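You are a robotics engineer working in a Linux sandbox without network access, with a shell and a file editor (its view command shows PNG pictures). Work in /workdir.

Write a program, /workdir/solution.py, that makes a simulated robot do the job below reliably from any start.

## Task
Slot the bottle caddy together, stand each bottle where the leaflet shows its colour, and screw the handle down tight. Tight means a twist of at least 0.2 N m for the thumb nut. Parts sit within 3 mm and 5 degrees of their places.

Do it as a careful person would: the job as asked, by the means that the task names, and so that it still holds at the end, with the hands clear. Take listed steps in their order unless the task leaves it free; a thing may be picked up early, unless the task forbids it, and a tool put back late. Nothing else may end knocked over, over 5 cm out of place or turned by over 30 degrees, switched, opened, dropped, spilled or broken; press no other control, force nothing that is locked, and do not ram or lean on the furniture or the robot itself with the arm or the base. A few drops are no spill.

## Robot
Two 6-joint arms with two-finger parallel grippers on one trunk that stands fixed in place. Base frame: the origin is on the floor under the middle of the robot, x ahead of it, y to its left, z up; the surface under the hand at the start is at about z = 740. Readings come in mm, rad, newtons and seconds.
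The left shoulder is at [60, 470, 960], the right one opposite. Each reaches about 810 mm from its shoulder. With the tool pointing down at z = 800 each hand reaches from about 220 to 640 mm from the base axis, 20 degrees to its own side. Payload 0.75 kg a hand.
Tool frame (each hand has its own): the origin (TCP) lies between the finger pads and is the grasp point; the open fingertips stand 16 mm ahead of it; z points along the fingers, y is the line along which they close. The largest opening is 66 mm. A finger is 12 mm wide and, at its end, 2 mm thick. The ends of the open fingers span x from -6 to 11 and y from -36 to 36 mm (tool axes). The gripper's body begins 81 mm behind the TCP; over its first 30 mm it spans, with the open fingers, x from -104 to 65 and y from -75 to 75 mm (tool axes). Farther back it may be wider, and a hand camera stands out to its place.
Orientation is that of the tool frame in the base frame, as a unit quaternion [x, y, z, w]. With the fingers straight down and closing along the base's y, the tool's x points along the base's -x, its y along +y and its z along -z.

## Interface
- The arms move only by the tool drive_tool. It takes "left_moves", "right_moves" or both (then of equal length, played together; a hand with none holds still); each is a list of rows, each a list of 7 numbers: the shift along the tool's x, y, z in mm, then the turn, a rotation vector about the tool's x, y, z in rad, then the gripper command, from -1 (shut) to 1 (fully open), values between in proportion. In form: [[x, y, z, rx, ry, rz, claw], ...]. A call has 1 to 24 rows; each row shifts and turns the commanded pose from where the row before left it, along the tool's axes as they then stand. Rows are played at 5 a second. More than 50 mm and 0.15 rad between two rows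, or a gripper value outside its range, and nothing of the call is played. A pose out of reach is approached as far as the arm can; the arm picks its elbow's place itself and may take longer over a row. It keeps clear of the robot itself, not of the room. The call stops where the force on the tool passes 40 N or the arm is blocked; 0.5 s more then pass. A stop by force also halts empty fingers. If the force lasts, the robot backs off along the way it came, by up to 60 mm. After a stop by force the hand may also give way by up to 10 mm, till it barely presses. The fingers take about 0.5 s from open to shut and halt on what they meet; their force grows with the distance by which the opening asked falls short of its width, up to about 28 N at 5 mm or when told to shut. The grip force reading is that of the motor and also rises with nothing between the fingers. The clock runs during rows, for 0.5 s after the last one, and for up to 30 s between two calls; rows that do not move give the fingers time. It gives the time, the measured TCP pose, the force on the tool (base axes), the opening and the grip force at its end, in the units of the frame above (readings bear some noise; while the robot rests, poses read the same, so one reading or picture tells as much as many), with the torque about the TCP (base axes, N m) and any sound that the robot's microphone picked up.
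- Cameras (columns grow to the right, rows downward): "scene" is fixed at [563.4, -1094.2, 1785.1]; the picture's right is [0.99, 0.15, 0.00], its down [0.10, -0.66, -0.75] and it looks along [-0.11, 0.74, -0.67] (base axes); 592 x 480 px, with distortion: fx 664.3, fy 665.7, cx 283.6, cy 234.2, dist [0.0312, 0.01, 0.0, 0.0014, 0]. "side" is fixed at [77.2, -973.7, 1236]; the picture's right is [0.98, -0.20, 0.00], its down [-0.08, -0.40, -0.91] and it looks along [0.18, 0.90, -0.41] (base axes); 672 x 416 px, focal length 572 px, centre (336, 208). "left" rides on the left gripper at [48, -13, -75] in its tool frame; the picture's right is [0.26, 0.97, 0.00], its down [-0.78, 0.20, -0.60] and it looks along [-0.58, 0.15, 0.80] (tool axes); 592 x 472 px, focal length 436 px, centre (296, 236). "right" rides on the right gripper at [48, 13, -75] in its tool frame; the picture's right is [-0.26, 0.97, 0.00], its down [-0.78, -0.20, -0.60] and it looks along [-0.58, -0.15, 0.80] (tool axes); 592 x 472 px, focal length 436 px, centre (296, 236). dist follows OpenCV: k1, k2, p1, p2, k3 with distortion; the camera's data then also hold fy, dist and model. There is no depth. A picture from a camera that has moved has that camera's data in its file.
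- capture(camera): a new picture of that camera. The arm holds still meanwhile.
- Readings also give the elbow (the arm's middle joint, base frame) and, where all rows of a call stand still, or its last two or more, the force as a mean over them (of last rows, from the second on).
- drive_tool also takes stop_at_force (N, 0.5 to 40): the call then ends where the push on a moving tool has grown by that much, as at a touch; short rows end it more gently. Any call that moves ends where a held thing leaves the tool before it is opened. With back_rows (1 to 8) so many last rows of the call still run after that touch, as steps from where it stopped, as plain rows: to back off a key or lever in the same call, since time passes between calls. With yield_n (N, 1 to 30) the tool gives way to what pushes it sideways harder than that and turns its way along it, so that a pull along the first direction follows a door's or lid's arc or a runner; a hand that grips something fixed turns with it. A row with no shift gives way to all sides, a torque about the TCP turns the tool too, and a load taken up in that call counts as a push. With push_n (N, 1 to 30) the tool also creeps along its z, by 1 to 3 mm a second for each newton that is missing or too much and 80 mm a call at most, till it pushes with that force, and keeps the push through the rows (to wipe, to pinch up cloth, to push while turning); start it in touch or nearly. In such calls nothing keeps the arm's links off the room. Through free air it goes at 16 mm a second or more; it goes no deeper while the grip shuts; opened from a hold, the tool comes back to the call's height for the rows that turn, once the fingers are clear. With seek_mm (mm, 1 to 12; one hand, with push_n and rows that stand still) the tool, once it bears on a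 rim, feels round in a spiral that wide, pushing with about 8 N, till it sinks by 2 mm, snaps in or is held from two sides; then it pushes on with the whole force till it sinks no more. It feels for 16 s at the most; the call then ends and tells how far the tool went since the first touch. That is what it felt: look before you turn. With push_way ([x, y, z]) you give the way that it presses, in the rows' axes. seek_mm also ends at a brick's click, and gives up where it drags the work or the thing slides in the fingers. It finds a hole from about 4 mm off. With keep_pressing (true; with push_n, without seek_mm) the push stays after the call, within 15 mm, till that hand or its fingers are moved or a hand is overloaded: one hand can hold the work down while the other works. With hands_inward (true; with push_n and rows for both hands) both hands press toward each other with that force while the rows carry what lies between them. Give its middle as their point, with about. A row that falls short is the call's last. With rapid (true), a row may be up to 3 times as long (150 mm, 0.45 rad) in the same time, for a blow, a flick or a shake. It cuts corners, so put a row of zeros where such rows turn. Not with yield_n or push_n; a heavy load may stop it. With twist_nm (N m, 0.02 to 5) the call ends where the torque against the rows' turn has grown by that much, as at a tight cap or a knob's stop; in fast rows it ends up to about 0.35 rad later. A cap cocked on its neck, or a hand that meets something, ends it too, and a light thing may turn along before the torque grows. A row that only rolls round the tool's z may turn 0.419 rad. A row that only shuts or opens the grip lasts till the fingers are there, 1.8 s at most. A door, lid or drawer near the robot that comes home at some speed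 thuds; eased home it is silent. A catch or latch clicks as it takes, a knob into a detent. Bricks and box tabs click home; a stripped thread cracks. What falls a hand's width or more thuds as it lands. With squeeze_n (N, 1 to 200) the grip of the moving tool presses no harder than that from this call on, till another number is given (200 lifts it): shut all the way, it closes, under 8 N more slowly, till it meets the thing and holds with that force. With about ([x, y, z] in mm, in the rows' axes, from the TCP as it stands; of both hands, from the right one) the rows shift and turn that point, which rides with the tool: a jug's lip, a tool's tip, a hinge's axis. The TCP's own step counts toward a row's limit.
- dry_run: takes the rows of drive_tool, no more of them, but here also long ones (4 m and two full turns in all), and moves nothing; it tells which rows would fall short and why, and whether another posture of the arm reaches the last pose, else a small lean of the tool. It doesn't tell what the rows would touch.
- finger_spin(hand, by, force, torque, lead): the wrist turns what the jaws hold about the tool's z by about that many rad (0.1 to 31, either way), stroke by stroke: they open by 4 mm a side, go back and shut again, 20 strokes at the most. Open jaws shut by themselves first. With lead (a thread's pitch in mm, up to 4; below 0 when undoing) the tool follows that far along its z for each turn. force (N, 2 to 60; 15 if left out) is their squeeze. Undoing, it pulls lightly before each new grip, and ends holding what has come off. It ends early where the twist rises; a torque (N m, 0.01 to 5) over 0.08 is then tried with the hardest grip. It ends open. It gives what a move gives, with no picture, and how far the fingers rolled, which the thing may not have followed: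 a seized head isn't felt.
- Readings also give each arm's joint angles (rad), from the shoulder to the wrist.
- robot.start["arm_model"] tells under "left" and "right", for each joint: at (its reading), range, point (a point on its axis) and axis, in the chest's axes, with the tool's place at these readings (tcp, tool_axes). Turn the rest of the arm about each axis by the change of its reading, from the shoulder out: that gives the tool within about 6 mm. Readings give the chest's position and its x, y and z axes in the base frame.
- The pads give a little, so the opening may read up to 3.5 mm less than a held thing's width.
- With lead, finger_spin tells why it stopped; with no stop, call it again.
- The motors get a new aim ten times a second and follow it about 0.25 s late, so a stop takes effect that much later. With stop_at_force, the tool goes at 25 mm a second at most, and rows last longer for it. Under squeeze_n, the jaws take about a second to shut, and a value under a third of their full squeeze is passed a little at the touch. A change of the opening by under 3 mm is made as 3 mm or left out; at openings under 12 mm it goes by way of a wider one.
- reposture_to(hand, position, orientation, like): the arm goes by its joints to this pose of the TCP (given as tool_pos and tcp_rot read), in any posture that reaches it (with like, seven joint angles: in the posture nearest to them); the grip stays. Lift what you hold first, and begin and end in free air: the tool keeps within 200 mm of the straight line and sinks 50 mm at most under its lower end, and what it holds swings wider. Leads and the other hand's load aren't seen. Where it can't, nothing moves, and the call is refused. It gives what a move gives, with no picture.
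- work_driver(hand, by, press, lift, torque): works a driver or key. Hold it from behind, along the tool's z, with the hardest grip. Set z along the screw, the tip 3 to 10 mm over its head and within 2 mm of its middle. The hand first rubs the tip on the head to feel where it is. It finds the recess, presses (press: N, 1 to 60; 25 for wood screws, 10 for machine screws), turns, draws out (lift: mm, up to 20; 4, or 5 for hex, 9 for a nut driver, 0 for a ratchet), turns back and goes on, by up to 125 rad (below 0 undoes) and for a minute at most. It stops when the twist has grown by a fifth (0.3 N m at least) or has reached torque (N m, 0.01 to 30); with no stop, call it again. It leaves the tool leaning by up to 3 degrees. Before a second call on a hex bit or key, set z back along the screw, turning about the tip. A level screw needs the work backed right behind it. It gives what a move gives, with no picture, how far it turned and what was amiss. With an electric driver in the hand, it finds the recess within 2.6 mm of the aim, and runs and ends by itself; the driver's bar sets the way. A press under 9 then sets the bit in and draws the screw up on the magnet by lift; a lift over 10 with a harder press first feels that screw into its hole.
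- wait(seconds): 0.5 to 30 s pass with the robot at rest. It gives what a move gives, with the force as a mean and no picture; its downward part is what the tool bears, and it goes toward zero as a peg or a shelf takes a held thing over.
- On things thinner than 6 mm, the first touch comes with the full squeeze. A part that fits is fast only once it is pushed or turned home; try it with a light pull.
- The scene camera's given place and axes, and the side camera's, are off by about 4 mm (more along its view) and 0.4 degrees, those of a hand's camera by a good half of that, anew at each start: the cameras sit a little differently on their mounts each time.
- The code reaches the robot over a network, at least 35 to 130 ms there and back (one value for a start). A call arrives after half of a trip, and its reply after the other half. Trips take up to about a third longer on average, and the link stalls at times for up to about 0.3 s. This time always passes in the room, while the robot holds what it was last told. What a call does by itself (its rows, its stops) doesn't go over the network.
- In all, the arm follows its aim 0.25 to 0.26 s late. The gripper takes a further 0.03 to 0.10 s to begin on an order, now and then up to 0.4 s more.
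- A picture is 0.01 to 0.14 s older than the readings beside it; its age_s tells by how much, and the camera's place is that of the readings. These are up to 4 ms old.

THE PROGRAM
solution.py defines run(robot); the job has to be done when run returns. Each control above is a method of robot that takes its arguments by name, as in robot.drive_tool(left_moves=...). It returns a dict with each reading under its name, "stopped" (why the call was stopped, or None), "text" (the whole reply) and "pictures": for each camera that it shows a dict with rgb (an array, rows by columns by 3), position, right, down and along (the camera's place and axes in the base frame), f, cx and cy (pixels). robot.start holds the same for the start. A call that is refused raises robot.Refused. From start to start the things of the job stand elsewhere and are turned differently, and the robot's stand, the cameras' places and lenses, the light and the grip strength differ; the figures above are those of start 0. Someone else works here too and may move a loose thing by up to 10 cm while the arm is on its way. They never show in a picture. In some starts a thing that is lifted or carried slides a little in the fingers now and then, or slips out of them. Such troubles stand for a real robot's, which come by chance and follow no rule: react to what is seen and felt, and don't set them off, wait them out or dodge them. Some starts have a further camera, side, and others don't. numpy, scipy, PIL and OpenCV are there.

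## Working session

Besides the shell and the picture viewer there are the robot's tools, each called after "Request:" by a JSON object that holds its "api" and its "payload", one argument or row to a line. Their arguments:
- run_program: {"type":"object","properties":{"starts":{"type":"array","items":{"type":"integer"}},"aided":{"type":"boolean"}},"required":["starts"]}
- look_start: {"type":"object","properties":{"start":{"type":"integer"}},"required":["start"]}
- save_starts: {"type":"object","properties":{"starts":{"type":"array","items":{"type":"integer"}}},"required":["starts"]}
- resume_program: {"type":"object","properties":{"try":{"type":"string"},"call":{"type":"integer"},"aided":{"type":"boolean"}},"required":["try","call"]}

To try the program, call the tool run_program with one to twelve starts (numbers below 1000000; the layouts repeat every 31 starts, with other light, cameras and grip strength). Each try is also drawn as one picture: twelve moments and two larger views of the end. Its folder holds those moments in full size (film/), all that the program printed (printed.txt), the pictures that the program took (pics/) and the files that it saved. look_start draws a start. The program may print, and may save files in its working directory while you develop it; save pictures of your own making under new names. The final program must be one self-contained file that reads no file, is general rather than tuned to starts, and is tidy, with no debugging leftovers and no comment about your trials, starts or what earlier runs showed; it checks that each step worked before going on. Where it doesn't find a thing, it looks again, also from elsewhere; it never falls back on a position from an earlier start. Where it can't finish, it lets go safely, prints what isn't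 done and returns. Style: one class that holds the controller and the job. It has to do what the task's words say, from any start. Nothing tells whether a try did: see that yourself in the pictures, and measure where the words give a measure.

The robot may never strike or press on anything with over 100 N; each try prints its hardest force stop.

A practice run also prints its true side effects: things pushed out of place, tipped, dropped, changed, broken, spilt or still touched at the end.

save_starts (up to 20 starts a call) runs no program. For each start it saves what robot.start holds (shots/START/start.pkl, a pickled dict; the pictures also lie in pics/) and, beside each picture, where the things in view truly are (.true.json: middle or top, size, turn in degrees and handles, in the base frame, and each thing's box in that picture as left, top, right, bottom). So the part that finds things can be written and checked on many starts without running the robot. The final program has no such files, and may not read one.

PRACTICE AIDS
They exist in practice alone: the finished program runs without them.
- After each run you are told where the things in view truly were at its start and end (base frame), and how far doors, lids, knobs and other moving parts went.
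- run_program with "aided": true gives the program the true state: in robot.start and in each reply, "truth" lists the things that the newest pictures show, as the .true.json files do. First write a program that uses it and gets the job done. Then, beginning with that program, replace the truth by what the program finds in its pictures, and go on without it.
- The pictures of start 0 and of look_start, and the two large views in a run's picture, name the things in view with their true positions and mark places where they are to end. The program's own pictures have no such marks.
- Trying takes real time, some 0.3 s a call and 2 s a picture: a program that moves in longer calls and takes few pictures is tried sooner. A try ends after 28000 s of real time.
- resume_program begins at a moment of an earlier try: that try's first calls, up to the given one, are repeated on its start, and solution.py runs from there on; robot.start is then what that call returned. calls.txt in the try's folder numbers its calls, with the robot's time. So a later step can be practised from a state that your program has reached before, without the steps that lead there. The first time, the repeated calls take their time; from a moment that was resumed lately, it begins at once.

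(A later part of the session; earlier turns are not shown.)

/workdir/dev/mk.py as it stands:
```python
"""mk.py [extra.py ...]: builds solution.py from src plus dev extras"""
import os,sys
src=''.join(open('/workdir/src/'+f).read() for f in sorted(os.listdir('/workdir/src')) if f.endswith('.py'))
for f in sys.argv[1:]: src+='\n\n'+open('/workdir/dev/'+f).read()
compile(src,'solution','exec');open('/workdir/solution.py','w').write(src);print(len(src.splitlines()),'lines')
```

```bash
cd /workdir; cat src/e_looking.py src/f_motion.py
```

```text
    # ------------------------------------------------------------ looking

    def blank_view(self, hand, q):
        picture = self.robot.start["pictures"][hand]
        view = SimpleNamespace(hand=hand, q=q, size=picture["rgb"].shape[:2], focal=picture["f"],
                               centre=np.array([picture["cx"], picture["cy"]]) - 0.5, width=self.width(hand))
        view.mask = finger_mask(view, self.arms[hand].eye, view.width)
        view.parts = self.parts(OTHER[hand])
        return view

    def snap(self, hand):
        arm = self.arms[hand]
        picture = self.robot.capture(camera=hand)["pictures"][hand]
        view = self.blank_view(hand, inverse(shoulder(hand), self.camera_reading(picture) @ inv(arm.mount)))
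        develop(view, picture["rgb"])
        tint(view, arm.cast)
        return view

    def camera(self, view):
        return self.tool(view.hand, view.q) @ self.arms[view.hand].eye

    def scenery(self, view, but=()):
        """All that may hide something in a view: shapes, their poses and a margin for each."""
        return ([(shape, at, 3.0) for shape, at in view.parts] + [(shape_of("room"), np.eye(4), 0.0)]
                + [(thing.shape, self.where(thing), 0.0) for thing in self.known() if thing not in but])

    def compare(self, view, thing, extra=0.0, shape=None):
        """Matches a thing where the filter expects it, give or take extra, and leaves its estimate as it is."""
        self.drift_to(view.hand, view.q)
        if thing.parent == OTHER[view.hand]:
            self.drift_to(thing.parent, self.joints(thing.parent))
        at, sway, camera = self.where(thing), self.sway(thing), self.sway(view.hand, view.q)
        if thing.parent == view.hand:
            at, sway = self.tool(view.hand, view.q) @ thing.local, camera.copy()
            sway[:, thing.slot:thing.slot + 6] = adjoint(at)
        slot, back = self.arms[view.hand].slot, inv(self.camera(view))
        camera[:, slot + 12:slot + 18] = adjoint(self.camera(view))
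        gain = inv(adjoint(at)) @ (sway - camera)
        but = [other for other in self.things if other is thing or (shape and other.parent is thing)]
        blockers = [(other, back @ place, margin) for other, place, margin in self.scenery(view, but)]
        result = match(view, shape or thing.shape, back @ at, gain @ self.covariance @ gain.T + extra, blockers, self.rng)
        if result:
            result.gain, result.extra = gain, extra
            if thing.kind in BOTTLES and thing.parent:
                result.noise += glass_noise(inv(back @ at)[:3, 3], result.points)
        return result

    def see_fingers(self, view):
        """Finds how the camera really sits on the hand from the edges of both fingers."""
        arm = self.arms[view.hand]
        points = np.vstack([finger_shape(side).marks + [0, side * view.width / 2, 0] for side in (-1, 1)])
        ways = np.vstack([finger_shape(side).mark_ways for side in (-1, 1)])

        def sampler(at):
            inside = (np.abs(project(view, carry(at, points)) - view.centre) < view.centre - 6).all(1)
            return points[inside], unit(np.cross(ways, points - inv(at)[:3, 3]))[inside]
        gain = np.zeros((6, len(self.covariance)))
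        gain[:, arm.slot + 12:arm.slot + 18] = -adjoint(arm.eye)
        result = match(view, finger_shape(1), inv(arm.eye), gain @ self.covariance @ gain.T, [], self.rng, sampler)
        if result and result.fit > 0.55:
            result.gain, result.noise = gain, np.diag(np.square([0.6, 0.2, 0.4, 0.003, 0.003, 0.003]))
            self.absorb(result)
            view.mask = finger_mask(view, arm.eye, view.width)

    def play(self, thing):
        """The covariance by which a thing may shift unseen."""
        if thing.parent in HANDS:
            gain = adjoint(inv(thing.local))
            return gain @ GRIPPED @ gain.T
        return SLOTTED if thing.parent and thing.kind not in ROUND else resting(thing.kind, 3, 0.03, thing.local)

    def study(self, view, thing):
        """Updates the filter with a thing's match in a view, and tells whether it was seen."""
        best, least, held = self.compare(view, thing), 0.42, thing.parent in HANDS
        if best is None:
            return False
        enough = 40 if held else max(60, 0.2 * len(thing.shape.points))
        for scale in (1, 3, 8) if held else (1, 3):
            if best.count > enough and best.fit < (0.75 if held else 0.55):
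                wider = self.compare(view, thing, scale ** 2 * self.play(thing))
                if wider and wider.count > enough and wider.merit > best.merit + 0.15 * best.fit + 0.02 * scale:
                    best, least = wider, 0.46 + 0.02 * scale
        if best.fit < least or best.colour < (0.1 if best.fit > 0.62 and best.count > 100 else 0.3):
            thing.misses += best.count > 40
            return False
        self.loosen(thing, best.extra)
        thing.misses = 0
        for _ in range(4):
            self.absorb(best)
            best = norm(best.step * IN_MM) > 2.5 and self.compare(view, thing)
            if not best or best.fit < 0.42:
                break
        return True

    def look(self, hand):
        """Takes a picture, learns from all that it shows, and gives the things that were seen."""
        view = self.snap(hand)
        things = sorted(self.known(*HANDLING, "stand"), key=lambda thing: (thing.parent != hand, -thing.shape.radius))
        view.seen = [thing for thing in things if self.study(view, thing)]
        return view

    def free(self, seats, *kinds):
        return [seat for seat in seats if not any(self.at_seat(thing, seat) for thing in self.known(*kinds))]

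    def vacancies(self, thing):
        """The free places in the stand and the caddy into which a thing may have dropped."""
        kinds = BOTTLES if thing.kind in BOTTLES else [thing.kind]
        return self.free([seat for seat in (thing.home, *self.seats) if seat and seat.parent and seat.kind in kinds], *kinds)

    def has_room(self, thing, at):
        """Whether the other things leave room for one at a pose."""
        others = self.obstacles([other for other in self.things if thing in (other, other.parent)])
        return (clearance([(thing.shape, at)], others, 0) > -6
                and all(outreach(at, self.where(twin)) > 15 for twin in self.known(thing.kind) if twin is not thing))

    def hunches(self, thing, shape, views):
        """Where a lost thing might be: a view that shows the place, and what anchor() needs to put it there."""
        along = thing.local[:3, 0] if thing is self.frame and self.seats else np.zeros(3)
        rests = [np.eye(4), FALLEN] if thing.kind in BOTTLES and self.seats else [np.eye(4)]
        for rest in rests if thing.kind not in BOARDS else ():
            options = []
            for view in views:
                left = unclaimed(view, self.camera(view), self.scenery(view))
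                options += [(score, view, at) for score, at in guesses(left, self.camera(view), shape, rest, self.rng)]
            spread = resting(thing.kind, min(20, 0.2 * thing.shape.radius), 0.15, rest)
            for _, view, at in sorted(options, key=lambda option: -option[0])[:12]:
                yield view, (None, at @ pose(yaw=np.pi * (at[:3, 0] @ along < 0)) @ rest, spread)
        for seat, view in product(self.vacancies(thing), views):
            yield view, (seat.parent, seat.local, 4 * SLOTTED)

    def find(self, thing, views):
        """Searches some views for a thing that is anywhere on the table, or in a place that fits it."""
        riders = [(other.shape, other.local) for other in self.things if other.parent is thing is self.stand]
        shape = joined([*riders, (thing.shape, np.eye(4))]) if riders else None
        thing.lost, matches = True, []
        for view, place in list(self.hunches(thing, shape or thing.shape, views)):
            self.anchor(thing, *place)
            result = self.compare(view, thing, shape=shape)
            if (result and result.fit > 0.45 and result.colour > 0.45 and result.count > 0.25 * len(thing.shape.points)
                    and (thing.parent or self.has_room(thing, thing.local @ step_pose(result.step)))):
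                matches.append((result.merit + 0.05 * np.log(result.count), result, view, place))
        for _, result, first, place in sorted(matches, key=lambda found: -found[0])[:4]:
            self.anchor(thing, *place)
            self.absorb(result)
            if sum(self.vote(view, thing, shape) for view in (first, *views)) > 0:
                return True
        thing.parent, thing.lost = None, True
        return False

    def vote(self, view, thing, shape):
        """1 if a view shows a newly found thing, which it then places better; -1 if it should and doesn't."""
        result = self.compare(view, thing, shape=shape)
        if not result or result.count < max(40, 0.15 * len(thing.shape.points)):
            return 0
        if result.fit < 0.42 or result.colour < 0.3:
            return -1
        self.absorb(result)
        return 1

    def read_leaflet(self, views):
        for view in views:
            found = self.leaflet.lost and leaflet_dots(view, self.camera(view))
            if found:
                self.anchor(self.leaflet, None, found[0], 0)
                self.cells = found[1]

    def interpret(self, views):
        """Checks what is known against the views of a survey, and searches them for what is not."""
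        for kind in ("frame", "leaflet", "stand", *BOARDS, *reversed(BOTTLES), "handle", "nut"):
            if kind == "leaflet":
                self.read_leaflet(views)
                continue
            for thing in self.known(kind):
                thing.misses = 0
                if not any([self.study(view, thing) for view in views]) and thing.misses and thing.parent is None:
                    thing.lost = True
            for thing in self.things:
                if thing.kind == kind and thing.lost:
                    self.find(thing, views)

    def survey(self, first=False):
        """Looks over the whole table with both hands, and again from other places while something is missing.

        Later surveys look from somewhat different places, and do without a part till its turn comes.
        """
        views = []
        for outlooks in OUTLOOKS:
            for hand in sorted(HANDS, key=lambda hand: -self.tool(hand)[0, 3]):
                self.rest(OTHER[hand])
                for x, y, z, yaw, lean in outlooks if first else self.rng.normal(outlooks, (25, 25, 0, 12, 3)):
                    if self.try_travel(hand, pose(x, SIDE[hand] * y, z) @ pointing(SIDE[hand] * yaw * DEG, lean * DEG)):
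                        self.set_claw(hand, OPENING)
                        views.append(self.snap(hand))
                if self.table is None:
                    self.calibrate(hand, [view for view in views if view.hand == hand])
            self.interpret(views)
            if len(self.known()) == len(self.things):
                break
        missing = [thing.kind for thing in (self.things if first else (self.frame, self.leaflet)) if thing.lost]
        if missing:
            raise RuntimeError("can't find the " + ", the ".join(missing))
        if self.table is None:
            self.table = self.table_outline(views)

    def calibrate(self, hand, views):
        if not views:
            raise RuntimeError(f"the {hand} hand gets no view of the table")
        arm = self.arms[hand]
        arm.cast = table_cast(views).astype(np.float32)
        for view in views:
            tint(view, arm.cast)
            self.see_fingers(view)

    def table_outline(self, views):
        """The half planes of the table: each side lies a little short of where the grey round the things ends."""
        points = np.array(list(product(range(100, 1000, 10), range(-900, 1000, 10), [TABLE])))
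        votes = np.zeros(len(points))
        for view in views:
            back, cast = inv(self.camera(view)), self.arms[view.hand].cast
            grey = norm(cv2.blur(view.chroma.astype(np.float32), (7, 7)) - cast, axis=2) < 0.045
            free = in_sight(view, points, back, [(shape, back @ at, 20) for shape, at, _ in self.scenery(view)])
            votes += free * np.where(lookup(grey, project(view, carry(back, points))), 1, -1)
        feet = np.vstack([carry(self.where(thing), thing.shape.corners[thing.shape.corners[:, 2] < 12])
                          for thing in self.known()])

        def side(facing, angles):
            along = pose(yaw=facing)[:3, 1]
            near, options = np.abs(points @ along - (feet @ along).mean()) < 0.6 * np.ptp(feet @ along), []
            for outward in (pose(yaw=facing + angle * DEG)[:3, 0] for angle in angles):
                least = (feet @ outward).max()
                strips = ((points[near] @ outward - least) / 5).clip(0).astype(int)
                scores = np.cumsum(np.bincount(strips, np.interp(votes[near], (-1, 0, 1), (-3, -0.2, 1))))
                options.append((scores.max(), [*outward[:2], -least - max(0, 5 * scores.argmax() - 10)]))
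            return max(options)[1]
        front = side(np.pi, range(-25, 26))
        return np.array([front, *(side(np.arctan2(front[1], front[0]) + k * np.pi / 2, [0]) for k in (1, 2, 3))])

    # ------------------------------------------------------------ moving

    def drive(self, hand, aims, turn=0.147, **options):
        """Plays commanded poses as rows, and tells whether all of them were played."""
        arm, rows = self.arms[hand], []
        for aim in aims:
            step = step_between(arm.aim, aim)
            for left in range(int(max(norm(step[:3]) / 49, norm(step[3:]) / turn)) + 1, 0, -1):
                step = step_between(arm.aim, aim) / left
                step = np.r_[step[:3].round(1), step[3:].round(4)]
                arm.aim = arm.aim @ step_pose(step)
                rows.append([*step.tolist(), arm.claw])
        for first in range(0, len(rows), 24):
            self.reading = self.robot.drive_tool(**{f"{hand}_moves": rows[first:first + 24]}, **options)
            if self.reading["stopped"] or "out of reach" in self.reading["text"]:
                self.synchronise(hand)
                self.check_load(hand)
                return False
        return True

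    def load(self, hand):
        return HANDLING[self.arms[hand].held.kind].weight if self.arms[hand].held else 0.0

    def presses(self, hand):
        return norm(self.reading[f"{hand}_contact_force"]) > 10

    def synchronise(self, hand):
        """Makes the commanded pose known where it is in doubt, by sending the arm to where it is."""
        arm, q = self.arms[hand], self.joints(hand)
        aim = forward(shoulder(hand), q - arm.lag + lead(q, 0, load=self.load(hand)))
        arm.aim, arm.goal, arm.way, arm.synced = forward(shoulder(hand), q), q, np.zeros(6), False
        with suppress(self.robot.Refused):
            self.reading = self.robot.reposture_to(
                hand=hand, position=aim[:3, 3].tolist(), orientation=Rotation.from_matrix(aim[:3, :3]).as_quat().tolist(),
                like=list(self.reading[f"{hand}_joint angles"]))
            arm.aim, arm.synced = aim, True

    def follow(self, hand, path, push=None, **options):
        """Leads an arm along true joint angles, allowing for sag and friction, and tells whether it got there.

        With push, the force that the tool is to exert, the move is taken to be in contact.
        """
        arm, aims = self.arms[hand], []
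        arm.came_from = self.joints(hand)
        for q in path:
            q = q - self.error(hand, q)
            arm.way, arm.goal = np.clip(arm.way + (q - arm.goal) / 0.003, -1, 1), q
            ahead = lead(q, arm.way, np.zeros(3) if push is None else push, self.load(hand))
            aims.append(forward(shoulder(hand), q + ahead + arm.way * arm.stick - arm.lag))
        done = self.drive(hand, aims + aims[-1:], **options)
        if done and push is None:
            if (arm.held or self.presses(hand)) and norm((forward(arm.root, path[-1]) - self.tool(hand))[:3, 3]) > 15:
                self.synchronise(hand)
                return False
            self.trim(hand)
        return done

    def trim(self, hand):
        """Learns the sag and the friction of the joints that were being pulled along when an arm came to rest."""
        arm, q = self.arms[hand], self.joints(hand)
        pulled = (np.abs(arm.way) > 0.9) & (((q - arm.came_from) * arm.way > 0.003) | ((arm.goal - q) * arm.way > 0))
        change = (q - arm.goal) * pulled * (0.45 if np.abs(q - arm.came_from).max() < 0.4 else 0.2)
        change *= not self.presses(hand)
        arm.lag = np.clip(arm.lag + 0.6 * change, -0.04, 0.04)
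        arm.stick = np.clip(arm.stick - 0.4 * change * arm.way, -0.008, 0.012)
        arm.goal = q

    def move(self, hand, targets, step=15.0, push=None, **options):
        """Takes the tool along straight lines to a pose or through several, by about step in each row."""
        arm = self.arms[hand]
        poses = [self.tool(hand, arm.goal), *np.reshape(targets, (-1, 4, 4))]
        marks = np.cumsum([0, *(stride(*pair) + 1e-6 for pair in zip(poses, poses[1:]))])
        parts = np.interp(eased(marks[-1] / step) * marks[-1], marks, range(len(poses))).clip(0, len(poses) - 1.000001)
        path = [blend(*poses[int(part):int(part) + 2], part % 1) for part in parts]
        return self.follow(hand, [inverse(arm.root, tool) for tool in path], push, **options)

    def roll(self, hand, angle, step=0.4, **options):
        """Turns the last joint alone to an angle, by about step in each row, and tells whether it got there."""
        arm = self.arms[hand]
        aims = [arm.aim @ pose(yaw=part * (angle - arm.goal[5])) for part in eased(abs(angle - arm.goal[5]) / step)]
        done = self.drive(hand, aims, 0.41, **options)
        if done:
            arm.goal = np.r_[self.joints(hand)[:5], angle]
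        return done

    def set_claw(self, hand, width):
        arm, claw = self.arms[hand], 2 * width / OPENING - 1
        if arm.claw != claw:
            arm.claw = claw
            self.drive(hand, [arm.aim] * 2)

    def obstacles(self, but=()):
        return [(shape_of("room"), np.eye(4), -5)] + [(thing.shape, self.where(thing), 0) for thing in self.known()
                                                      if thing.parent not in HANDS and thing not in but]

    def laden(self, hand, q, width=None):
        """The parts of an arm beyond the elbow at true joint angles, with its load, or empty at some width."""
        arm = self.arms[hand]
        parts = arm_parts(hand, arm.root, q, width or self.width(hand))[1:]
        return [*parts, (arm.held.shape, parts[-1][1] @ arm.held.local)] if arm.held and not width else parts

    def room(self, hand, q, obstacles, enough, width=None):
        """The clearance, up to enough, of a laden arm. The robot keeps clear of its body by the angles that it reads."""
        as_read = arm_parts(hand, shoulder(hand), q - self.arms[hand].offset, width or self.width(hand))[1:]
        return clearance(self.laden(hand, q, width), obstacles, clearance(as_read, [(shape_of("room"), np.eye(4), 5)], enough))

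    def waypoints(self, hand, start, goal):
        """Postures above the direct way and nearer to the shoulder, through which a route may lead."""
        arm, nodes = self.arms[hand], []
        for part in (0, 0.33, 0.67, 1):
            tool = forward(arm.root, start + part * (goal - start))
            if arm.held and arm.held.kind in BOTTLES:
                tool[:3, :3] = (pose(yaw=heading(tool @ arm.held.local)) @ inv(arm.held.local))[:3, :3]
            inward = unit((arm.root - tool)[:2, 3])
            for rise, back in product((0, 45, 100, 170, 260), (0, 40, 100, 190)):
                nodes.append(inverse(arm.root, pose(*back * inward, rise) @ tool))
        return [q for q in nodes if slack(q) > 0.03]

    def route(self, hand, goal, berth):
        """Postures between which straight moves of the joints lead to the goal, clear of all things.

        Away from its ends the route keeps the given berth, and it never dips much below them.
        """
        arm = self.arms[hand]
        start = self.true_joints(hand, arm.goal)
        lowest = min(carry(at, shape.corners)[:, 2].min() for q in (start, goal) for shape, at in self.laden(hand, q))
        obstacles = [(shape_of("table"), np.eye(4), np.clip(lowest - TABLE - 60, 0, 230)), *self.obstacles(),
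                     *((shape, at, 18) for shape, at in self.parts(OTHER[hand]))]
        ends = [(forward(arm.root, q)[:3, 3], self.room(hand, q, obstacles, 30)) for q in (start, goal)]
        bottle = arm.held and arm.held.kind in BOTTLES
        slant = bottle and max(tilt(forward(arm.root, q) @ arm.held.local) for q in (start, goal)) + 12 * DEG
        far = max(arm.reach, *(outreach(arm.root, forward(arm.root, q)) for q in (start, goal))) + 5

        def clear(q):
            tool = forward(arm.root, q)
            if bottle and (tilt(tool @ arm.held.local) > slant or outreach(arm.root, tool) > far):
                return False
            need = min(berth, *(gap - 3 + (berth / 70) ** 2 * norm(tool[:3, 3] - place) for place, gap in ends))
            return self.room(hand, q, obstacles, need + 1) > need

        def passable(first, second):
            count = int(self.span(hand, first, second) / 14) + 2
            return all(clear(first + (second - first) * k / count) for k in self.rng.permutation(count - 1) + 1)
        if ends[1][1] < 0 or slack(goal) < -0.05:
            return None
        if passable(start, goal):
            return [start, goal]
        nodes = [start, goal, *filter(clear, self.waypoints(hand, start, goal))]
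        costs = np.array([[norm((first - second) * [5, 5, 4, 2, 2, 1]) + 1 for first in nodes] for second in nodes])
        checked = set()
        while len(checked) < 1500:
            before, path = dijkstra(costs, indices=1, return_predecessors=True)[1], [0]
            while path[-1] not in (1, -9999):
                path.append(before[path[-1]])
            if path[-1] != 1:
                break
            for edge in set(zip(path, path[1:])) - checked:
                checked.add(edge)
                if not passable(nodes[edge[0]], nodes[edge[1]]):
                    costs[edge] = costs[edge[::-1]] = np.inf
                    break
            else:
                return [nodes[index] for index in path]
        return None

    def span(self, hand, first, second):
        """About how far the hand goes between two postures, its turn included."""
        tools = [forward(self.arms[hand].root, first + part * (second - first)) for part in (0, 0.5, 1)]
        return stride(*tools[:2]) + stride(*tools[1:])

    def try_travel(self, hand, target):
        """Takes the tool to a pose through free air, and tells whether there is a way."""
        arm = self.arms[hand]
        if not arm.synced:
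            self.synchronise(hand)
        goal = inverse(arm.root, target)
        path = self.route(hand, goal, 22) or self.route(hand, goal, 10) or []
        for first, second in zip(path, path[1:]):
            arm.way_out = None
            parts = eased(self.span(hand, first, second) / (18 if self.load(hand) > 1 else 28 if arm.held else 42))
            if not self.follow(hand, [first + part * (second - first) for part in parts]):
                raise RuntimeError(f"the {hand} arm was stopped on its way")
        return bool(path)

    def travel(self, hand, target):
        if not self.try_travel(hand, target):
            raise RuntimeError(f"the {hand} arm finds no clear way")

    def rest(self, hand):
        target = pose(250, 450 * SIDE[hand], 1100) @ pointing(0)
        if norm(step_between(self.tool(hand), target) * IN_MM) > 40:
            self.try_travel(hand, target)

    def vantages(self, hand, sights, beside=(), distances=(240, 320, 400), leans=(-20, 0, 20, 40)):
        """Tool poses from which a camera learns most about things at given poses, the best first."""
        arm, view, options = self.arms[hand], self.blank_view(hand, None), []
        view.parts += beside
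        obstacles = [(shape_of("table"), np.eye(4), 20), *self.obstacles(), *((shape, at, 18) for shape, at in view.parts)]
        sights = [(thing.shape, at, self.scenery(view, [thing])) for thing, at in sights]
        target = carry(sights[0][1], sights[0][0].middle)
        for yaw, lean, away in product(range(0, 360, 15), leans, distances):
            tool = pointing(yaw * DEG, lean * DEG)
            eye = tool @ arm.eye
            tool[:3, 3] = target - away * (eye[:3, 2] - 0.15 * eye[:3, 1]) - eye[:3, 3]
            q, back = inverse(arm.root, tool), inv(tool @ arm.eye)
            if slack(q) > 0.15 and self.room(hand, q, obstacles, 30) >= 30:
                doubt = 0.1 * awkwardness(q)
                for shape, at, scenery in sights:
                    blockers = [(other, back @ place, margin) for other, place, margin in scenery]
                    gain = in_picture(view, *edge_samples(view, shape, back @ at, blockers), back @ at)[2] / IN_MM
                    doubt += np.trace(inv(0.03 * gain.T @ gain + np.eye(6) / 9))
                options.append((doubt, tool))
        return [tool for _, tool in sorted(options, key=lambda option: option[0])]

    def face(self, hand, sights, **options):
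        """Takes a free hand to where it sees some things well, and tells whether there is such a place."""
        self.set_claw(hand, OPENING)
        return any(self.try_travel(hand, tool) for tool in self.vantages(hand, sights, **options)[:4])
```

```bash
cd /workdir; cat src/g_choosing.py
```

```text
    # ------------------------------------------------------------ choosing grips and places

    def make_seats(self):
        """The places in the caddy, in the leaflet's order."""
        cells = [pose(x, y, FLOOR) for y in (CELL / 2, -CELL / 2) for x in (-CELL, 0, CELL)]
        places = {"middle": [pose(z=FLOOR)], "side": [pose(0, side * CELL, FLOOR) for side in (-1, 1)],
                  "cross": [pose(side * CELL / 2, 0, FLOOR, np.pi / 2) for side in (-1, 1)],
                  **{kind: [cell for cell, shown in zip(cells, self.cells) if shown == paint]
                     for kind, paint in BOTTLES.items()},
                  "handle": [pose(z=WALL_TOP)],
                  "nut": [pose(end * STUD_X, 0, THREAD_TOP) for end in (-1, 1)]}
        seats, parts = [], [(self.frame.shape, np.eye(4), 0)]
        for kind in places:
            for local in places[kind]:
                how, others = HANDLING[kind], parts + [(shape_of(kind), at, 0) for at in places[kind] if at is not local]
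                seat = seat_for(kind, self.frame, local, how.entry, how.stops)
                seat.costs = np.where(grips(kind).rough[:, None], np.inf, seat.costs + crampedness(kind, local, others))
                seats.append(seat)
            parts += [(shape_of(kind), at, 0) for at in places[kind]]
        return seats

    def loose(self, *kinds):
        return [thing for thing in self.known(*kinds) if all(seat.thing is not thing for seat in self.seats)]

    def at_seat(self, thing, seat):
        return (np.abs(self.where(thing) - self.where(seat))[:3, 3] < (15, 15, 60)).all()

    def nearer(self, thing):
        return min(HANDS, key=lambda hand: outreach(self.arms[hand].root, self.where(thing)))

    def ease(self, kind, places, seat=None):
        """The least cost, for each hand and grip, of taking a thing from some poses or of seating it there."""
        rise, costs = (seat.entry, seat.costs) if seat else (HANDLING[kind].lift, 0)
        return np.stack([(efforts(self.arms[hand], kind, places, rise, seat is not None) + costs).min(2)
                         for hand in HANDS], 1)

    def stance(self, hand, kind, tool, leaving, free, obstacles, limit):
        """What it costs, up to limit, to be at a tool pose, at one with the fingers free, and at some with the thing."""
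        how, root = HANDLING[kind], self.arms[hand].root
        stages = [(tool, how.opening), (free, how.opening), *((at, how.width) for at in leaving)]
        postures = [inverse(root, at) for at, _ in stages]
        wrists = np.array([tool, stages[-1][0]]) @ [0, 0, -HAND, 1]
        cost, gap = strain(root, wrists[:, :3]).sum() + max(map(awkwardness, postures)), 25
        cost += sum(4 for side, snag in self.snags if side == hand and stride(snag, tool) < 100)
        for q, (_, width) in zip(postures, stages):
            if cost + tightness(gap) < limit:
                gap = self.room(hand, q, obstacles, gap, width)
        return cost + tightness(gap)

    def way_off(self, hand, thing):
        """The cost of the best way for a thing to leave its place, and the shifts along it.

        A bottle that stands too far out to be raised is first drawn in, just above the table.
        """
        how, arm, at, options = HANDLING[thing.kind], self.arms[hand], self.where(thing), []
        lift, out = how.entry if thing.parent is self.frame else how.lift, (at - arm.root)[:2, 3]
        if thing.kind not in BOTTLES or thing.parent or norm(out) < arm.reach - 2:
            return 0, np.array([pose(z=lift / 2), pose(z=lift)])
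        for swing in (0, -5, 5, -10, 10):
            inward = pose(yaw=swing * DEG)[:2, :2] @ unit(out) * (arm.reach - 12) - out
            shifts = np.array([*(pose(*part * inward, 14) for part in (0.1, 0.4, 0.7, 1)), pose(*inward, lift)])
            room = clearance([(shape_of(thing.kind), place) for place in shifts[1:] @ at], self.obstacles([thing]), 25)
            options.append((abs(swing) / 3 + tightness(room), shifts))
            if room >= 25:
                break
        return min(options, key=lambda option: option[0])

    def ways(self, hand, thing, grip, seat, limit, since=None, spare=0.0):
        """The costs, under limit, and turns in which to take a thing or to put it in a seat, the best first.

        Those are left out that cost more than spare over the best; rolling the wrist from the pose since costs too.
        """
        at, arm, kind = self.where(seat or thing), self.arms[hand], thing.kind
        ways, turns, obstacles, held = [], grips(kind).turns, self.obstacles([thing]), squared(kind, grip)
        tools = at @ turns @ (held if seat else grip)
        toll, shifts = (0, [pose(z=seat.entry / 2), pose(z=seat.entry)]) if seat else self.way_off(hand, thing)
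        extras = np.full(len(tools), np.inf if lies(at) else toll + overload(arm, kind, at, seat is not None))
        if since is not None:
            extras += [0.15 * (inverse(arm.root, tool)[5] - inverse(arm.root, since)[5]) ** 2 for tool in tools]
        bounds = extras + strain(arm.root, (tools @ [0, 0, -HAND, 1])[:, :3])
        for index in np.argsort(bounds):
            if bounds[index] < limit:
                tool = tools[index]
                free = raised(tool, RETREAT) if seat else tool @ pose(z=-HANDLING[kind].back)
                cost = extras[index] + self.stance(hand, kind, tool, shifts @ tool, free, obstacles, limit - extras[index])
                if cost < limit and not seat and held is not grip:
                    cost += (10 - clearance([(shape_of(kind), tool @ inv(held))], obstacles, 10)) / 4
                if cost < limit:
                    ways.append((cost, turns[index]))
                    limit = min(limit, cost - 0.1 + spare)
        return sorted(ways, key=lambda way: way[0])

    def taking(self, thing):
        """What it costs to take a thing from among the others, for each hand and grip."""
        return np.array([[min((cost for cost, _ in self.ways(hand, thing, grip, None, 25)), default=np.inf)
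                          for grip in grips(thing.kind).tools] for hand in HANDS])

    def choose(self, things, seat, limit=45.0):
        """The best thing, hand and grip for a seat, or None."""
        kind, best, options = seat.kind, None, []
        costs, there = grips(kind).costs, self.ease(kind, self.where(seat), seat)[0]
        for thing in things:
            bounds = there + self.ease(kind, self.where(thing))[0]
            options += [(bound, thing, *index) for index, bound in np.ndenumerate(bounds)]
        for bound, thing, side, index in sorted(options, key=lambda option: option[0]):
            hand, grip = HANDS[side], grips(kind).tools[index]
            for taking, turn in self.ways(hand, thing, grip, None, limit - there[side, index])[:1] if bound < limit else ():
                since = self.where(thing) @ turn @ grip
                for setting, _ in self.ways(hand, thing, grip, seat, limit - costs[index] - taking, since)[:1]:
                    limit = costs[index] + taking + setting
                    best = SimpleNamespace(thing=thing, hand=hand, grip=turn @ grip, cost=limit)
        return best

    def choose_rearing(self, thing, limit=60.0):
        """The best hand, tool poses and end pose, in a fallen bottle's own axes, for standing it up, if any."""
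        how, at, best = HANDLING[thing.kind], self.where(thing), (None, None, None)
        obstacles = self.obstacles([thing])
        walls = [(shape_of("table"), np.eye(4), -4), *obstacles]
        for slide in (0, 30, 60, 100):
            poses = rearing(at, slide)
            room = clearance([(thing.shape, place) for place in poses[2:]], obstacles, 25)
            base = slide / 20 + min(tightness(room), 30) + max(self.overhang(poses[-1, :3, 3]) + 30, 0) / 5
            for hand, spin, first, last in product(HANDS, range(0, 360, 15), (-120, -90, -60, 60, 90, 120), (0, -25, 25)):
                leans = np.interp(range(len(poses)), (2, len(poses) - 1), (first, last)) * DEG
                tools = poses @ [pose(z=how.pinch) @ pointing(spin * DEG, lean) @ pose(-2) for lean in leans]
                rolled = np.ptp([inverse(self.arms[hand].root, tool)[5] for tool in tools[::3]])
                cost = base + 20 * tools[0, 2, 1] ** 2 + 2 * rolled ** 2
                for tool, leaving in ((tools[0], []), (tools[-1], list(tools[2:-1]))):
                    if cost < limit:
                        cost += self.stance(hand, thing.kind, tool, leaving, tool @ pose(z=-how.back), walls, limit - cost)
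                if cost < limit:
                    best, limit = (hand, inv(at) @ tools, inv(at) @ poses[-1]), cost
        return best

    def overhang(self, points):
        """How far points lie outside the area that is surely table."""
        return (points[..., :2] @ self.table[:, :2].T + self.table[:, 2]).max(-1)

    def spots(self, thing, keep_out):
        """Free places for a thing, on the table or in the stand, and what their crowding and distance cost."""
        if thing.kind in BOARDS:
            slots = self.free([spot_for(thing.kind, self.stand, local) for local in STAND_SLOTS], *BOARDS)
            return np.array([self.where(slot) for slot in slots]), np.zeros(len(slots))
        at = self.where(thing)
        places = (np.arange(220, 720, 20)[:, None] + 1j * np.arange(-600, 600, 20)).reshape(-1, 1)
        places = level_poses(places, np.exp(1j * np.arange(0, 1 if thing.shape.round else 180, 20) * DEG))
        feet = np.c_[thing.shape.corners, np.ones(len(thing.shape.corners))] @ places.swapaxes(1, 2)
        places = places[self.overhang(feet).max(1) < -25]
        gaps = np.min([ground_gaps(thing.shape, places, shape, other) - allowance
                       for shape, other, allowance in self.obstacles([thing]) + keep_out], 0).clip(0, 80)
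        costs = ((80 - gaps) / 25) ** 2 + norm(places[:, :3, 3] - at[:3, 3], axis=1) / 250
        places, costs = list(places[gaps > 15]), list(costs[gaps > 15])
        if thing.kind == "nut" and not self.open_seats("handle"):
            places += [self.where(self.frame) @ pose(x, 0, HANDLE_TOP) for x in range(-70, 71, 35)]
            costs += [6.0] * 5
        return np.array(places), np.array(costs)

    def choose_spot(self, thing, seats, keep_out=()):
        """The plan and the free place to which to take a thing, so that it goes on well to one of some seats."""
        kind, (places, costs), taking = thing.kind, self.spots(thing, list(keep_out)), self.taking(thing)
        parent, best, least = self.stand if kind in BOARDS else None, (None, None), np.inf
        if len(places):
            seating = np.min([self.ease(kind, self.site @ seat.local, seat) for seat in seats], 0)
            bounds = (costs + (self.ease(kind, places, spot_for(kind, None, None)) + taking).min((1, 2))
                      + (self.ease(kind, places) + seating).min((1, 2)).clip(0, 50))
            for _ in range(25):
                index = bounds.argmin()
                if bounds[index] >= least - 4:
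                    break
                spot = spot_for(kind, parent, inv(self.where(parent)) @ places[index])
                plan = self.choose([thing], spot)
                cost = costs[index] + plan.cost + min((self.taking(spot) + seating).min(), 50) if plan else np.inf
                if cost < least:
                    best, least = (plan, spot), cost
                bounds[outreach(places[index], places) < 30] += 100
        return best

    def workplace_costs(self, frames, kinds):
        """What it would cost to fill the open seats of some kinds with the frame at each of some poses."""
        total = np.zeros(len(frames))
        for kind in filter(self.loose, kinds):
            things = self.loose(kind)
            seats = self.open_seats(kind)[:len(things)]
            there = np.array([np.vstack([self.ease(kind, batch @ seat.local, seat) for batch in np.array_split(frames, 10)])
                              for seat in seats])
            there += 3 * (there - 15).clip(0)
            here = self.ease(kind, [self.where(thing) for thing in things])
            if kind not in ROUND:
                here = np.minimum(here + 25, [self.taking(thing) for thing in things])
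            if kind in BOARDS:
                here[:, HANDS.index(OTHER[self.nearer(self.stand)])] = np.inf
            here -= here.min((1, 2), keepdims=True)
            costs = (there + here[:, None, None]).min((3, 4))
            if kind not in BOARDS:
                regripped = 6 + (there.min(3) + here.min(2)[:, None, None]).min(3)
                costs = np.minimum(np.minimum(costs, regripped), HANDLING[kind].relay + there.min((2, 3)))
            total += np.min([costs[order, range(len(seats))].sum(0)
                             for order in permutations(range(len(things)), len(seats))], 0)
        return total

    def berth_gaps(self, thing, frames):
        return ground_gaps(self.frame.shape, frames, thing.shape, self.where(thing))

    def terrain(self):
        """Charts of what it costs to pass a place with the frame, to clear it for work, and to hold a wall there."""
        frames = level_poses(PLACES, WAYS)
        feet = np.c_[box(-100, 100, -65, 65, 0, 0)[:4], np.ones(4)]
        brink, fixed, clutter, clearing = self.overhang(feet @ frames.swapaxes(1, 2)).max(1).clip(0), 1, 0, 0
        for thing in self.loose("stand", "leaflet", *BOARDS):
            fixed = np.minimum(fixed, self.berth_gaps(thing, frames) / (50 if thing is self.leaflet else 25))
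        for thing in self.loose(*ROUND, "handle"):
            gaps, effort = self.berth_gaps(thing, frames), (self.taking(thing) + grips(thing.kind).costs).min()
            cost = min(effort / 2, 21) + (2 if thing.kind == "nut" else 4)
            clutter += cost * ((35 - gaps) / 20).clip(0, 1)
            clearing += cost * ((ELBOW_ROOM + 10 - gaps) / 20).clip(0, 1) * (thing.kind in BOTTLES)
        hazards = brink + (4 - 4 * fixed) ** 2
        clearing += hazards + ((325 - frames[:, 0, 3]).clip(0) / 8) ** 2 + (frames[:, 1, 3] / 70) ** 2
        hazards = np.pad((hazards + clutter).reshape(PLACES.shape)[1:-1, 1:-1], ((1, 1), (1, 1), (0, 0)), constant_values=100)
        holds = [(self.ease("frame", frames @ wall(end)) + grips("frame").costs / 2).min(2).T for end in (1, -1)]
        return SimpleNamespace(hazards=hazards, clearing=clearing.reshape(PLACES.shape),
                               holds=np.concatenate(np.reshape(holds, (2, 2, *PLACES.shape)), 3))

    def stage_charts(self, terrain):
        """For each stage that is still to do, the charts of doing it where the frame is, and of dragging it first."""
        charts, chart, free = [], 0, terrain.hazards < 80
        for kinds in reversed(STAGES):
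            if self.open_seats(*kinds):
                work = np.full(PLACES.shape, np.inf)
                work[free] = self.workplace_costs(level_poses(PLACES[free], WAYS[free]), kinds)
                staying = 1.5 * work.clip(0, 150) + terrain.clearing + chart
                chart = prospects(terrain, staying)
                charts.insert(0, (staying, chart))
        return charts

    def choose_drag(self, end, path, but):
        """The best hand and grip, in the frame's own axes, for a drag, or None."""
        best, limit, obstacles = None, 25.0, self.obstacles([self.frame, *but])
        for hand, turn, index in product(HANDS, grips("frame").turns, np.argsort(grips("frame").costs)):
            grip, cost = wall(end) @ turn @ grips("frame").tools[index], grips("frame").costs[index]
            for at in path[::4]:
                free = at @ grip @ pose(z=-HANDLING["frame"].back)
                cost += self.stance(hand, "frame", at @ grip, [], free, obstacles, 2 * (limit - cost)) / 2
            if cost < limit:
                best, limit = (hand, grip), cost
        return best
```

```bash
cd /workdir; cp -r src dev/src_bak5; python dev/mk.py; cat > /tmp/unused.py <<'EOF'
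import ast,re,collections
src=open('/workdir/solution.py').read()
t=ast.parse(src)
words=collections.Counter(re.findall(r'[A-Za-z_]\w*',src))
# module-level names, methods
for n in ast.walk(t):
    if isinstance(n,(ast.FunctionDef,)):
        loads=[x for x in ast.walk(t) if (isinstance(x,ast.Name) and x.id==n.name and isinstance(x.ctx,ast.Load)) or (isinstance(x,ast.Attribute) and x.attr==n.name)]
        if not loads: print('unused func',n.name)
        # locals
        st={x.id for x in ast.walk(n) if isinstance(x,ast.Name) and isinstance(x.ctx,ast.Store)}|{a.arg for a in n.args.args}
        ld={x.id for x in ast.walk(n) if isinstance(x,ast.Name) and isinstance(x.ctx,ast.Load)}
        for s in st-ld-{'_','self'}: print('unused local',n.name,s)
for n in t.body:
    if isinstance(n,ast.Assign):
        for x in ast.walk(n):
            if isinstance(x,ast.Name) and isinstance(x.ctx,ast.Store) and words[x.id]<2: print('unused const',x.id)
    if isinstance(n,(ast.Import,ast.ImportFrom)):
        for a in n.names:
            if words[(a.asname or a.name)]<2: print('unused import',a.name)
stores={x.attr for x in ast.walk(t) if isinstance(x,ast.Attribute) and isinstance(x.ctx,ast.Store)}
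for x in ast.walk(t):
    if isinstance(x,ast.Call) and getattr(x.func,'id','')=='SimpleNamespace':
        stores|={k.arg for k in x.keywords if k.arg}
loads={x.attr for x in ast.walk(t) if isinstance(x,ast.Attribute) and isinstance(x.ctx,ast.Load)}
print('attrs never read',stores-loads)
L=src.splitlines()
print(collections.Counter(min(len(l)//5*5,140) for l in L if len(l)>115))
for i,l in enumerate(L):
    if len(l)>120: print(i+1,len(l),l.strip()[:70])
EOF
python /tmp/unused.py
```

```text
2212 lines
unused local handling weight
unused local handling entry
unused local handling shifts
unused local handling depth
unused local handling pinch
unused local handling relay
unused local handling stops
unused local handling leans
unused local handling opening
unused local handling width
unused local handling back
unused local handling lift
unused func run
unused func __init__
attrs never read {'pixels'}
Counter({115: 35, 120: 34, 125: 8, 130: 2})
436 121 column, row = (np.clip(pixels[..., k] + 0.5, 0, size - 1).astype(np.in
449 121 mask = cv2.resize(covered.reshape(grid.shape[:2]).astype(np.uint8), (c
465 121 view.distance = np.array([cv2.convertScaleAbs(cv2.distanceTransform(bl
552 128 moves = np.concatenate([at[:3, :3] @ Rotation.from_rotvec(steps[:, 3:]
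565 122 scores.append(((likeness(name)[lookup(view.colour, pixels)] * free).su
622 128 surprise=step @ prior @ step, noise=model_noise(points), points=points
661 123 """A few places on the table at which the colours of a shape, in a res
714 132 "middle": handling(6, 18, 0.5, 45, 5, (0, -15, 15, -55, 55), (10, 20, 
721 124 "handle": handling(24, 60, 0.5, 7.5, 11, (0, -25, 25, -50, 50), (10, 2
787 124 wrists = np.einsum("nij,gtj->ngti", places[:, :3], grips(kind).turns @
793 124 """The poses of a fallen bottle as it is drawn along by slide, its nec
803 124 return np.inf if room.min() < 0.01 else (((0.35 - np.delete(room, 2)).
826 121 return seat_for(kind, parent, local, HANDLING[kind].lift, {24: 1.5, 6:
833 123 PLACES, WAYS = np.broadcast_arrays((np.arange(270, 660, SPACING)[:, No
866 126 turned = pulls / np.abs(pulls) * np.exp(2j * np.arctan(np.tan(np.angle
893 131 going[usable] = np.hstack([(cost + charted(chart, *dragged(*batch, PUL
902 129 starts = [(spent, level(frame)[0], end * level(frame)[1], end, drags) 
974 121 tool = pose_of(Rotation.from_quat(self.reading[f"{hand}_tcp_rot"]).as_
1112 122 result = match(view, shape or thing.shape, back @ at, gain @ self.cova
1179 125 return self.free([seat for seat in (thing.home, *self.seats) if seat a
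1342 122 hand=hand, position=aim[:3, 3].tolist(), orientation=Rotation.from_mat
1411 121 """The clearance, up to enough, of a laden arm. The robot keeps clear 
1413 127 return clearance(self.laden(hand, q, width), obstacles, clearance(as_r
1506 123 obstacles = [(shape_of("table"), np.eye(4), 20), *self.obstacles(), *(
1542 121 how, others = HANDLING[kind], parts + [(shape_of(kind), at, 0) for at 
1565 121 """What it costs, up to limit, to be at a tool pose, at one with the f
1612 123 cost = extras[index] + self.stance(hand, kind, tool, shifts @ tool, fr
1634 124 for taking, turn in self.ways(hand, thing, grip, None, limit - there[s
1650 122 for hand, spin, first, last in product(HANDS, range(0, 360, 15), (-120
1657 123 cost += self.stance(hand, thing.kind, tool, leaving, tool @ pose(z=-ho
1711 124 there = np.array([np.vstack([self.ease(kind, batch @ seat.local, seat)
1745 126 hazards = np.pad((hazards + clutter).reshape(PLACES.shape)[1:-1, 1:-1]
1828 123 self.anchor(thing, hand, inv(squared(thing.kind, grip) @ step_pose(off
1950 125 grip = min((choice.turns[:, None] @ choice.tools).reshape(-1, 4, 4), k
1967 123 """Opens the fingers, turns them back, and shuts them on a nut on its 
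1981 122 """Turns a gripped nut on in small steps while the pads stay on it, an
2100 123 """Brings the frame to where the arms reach the seats that are next to
```

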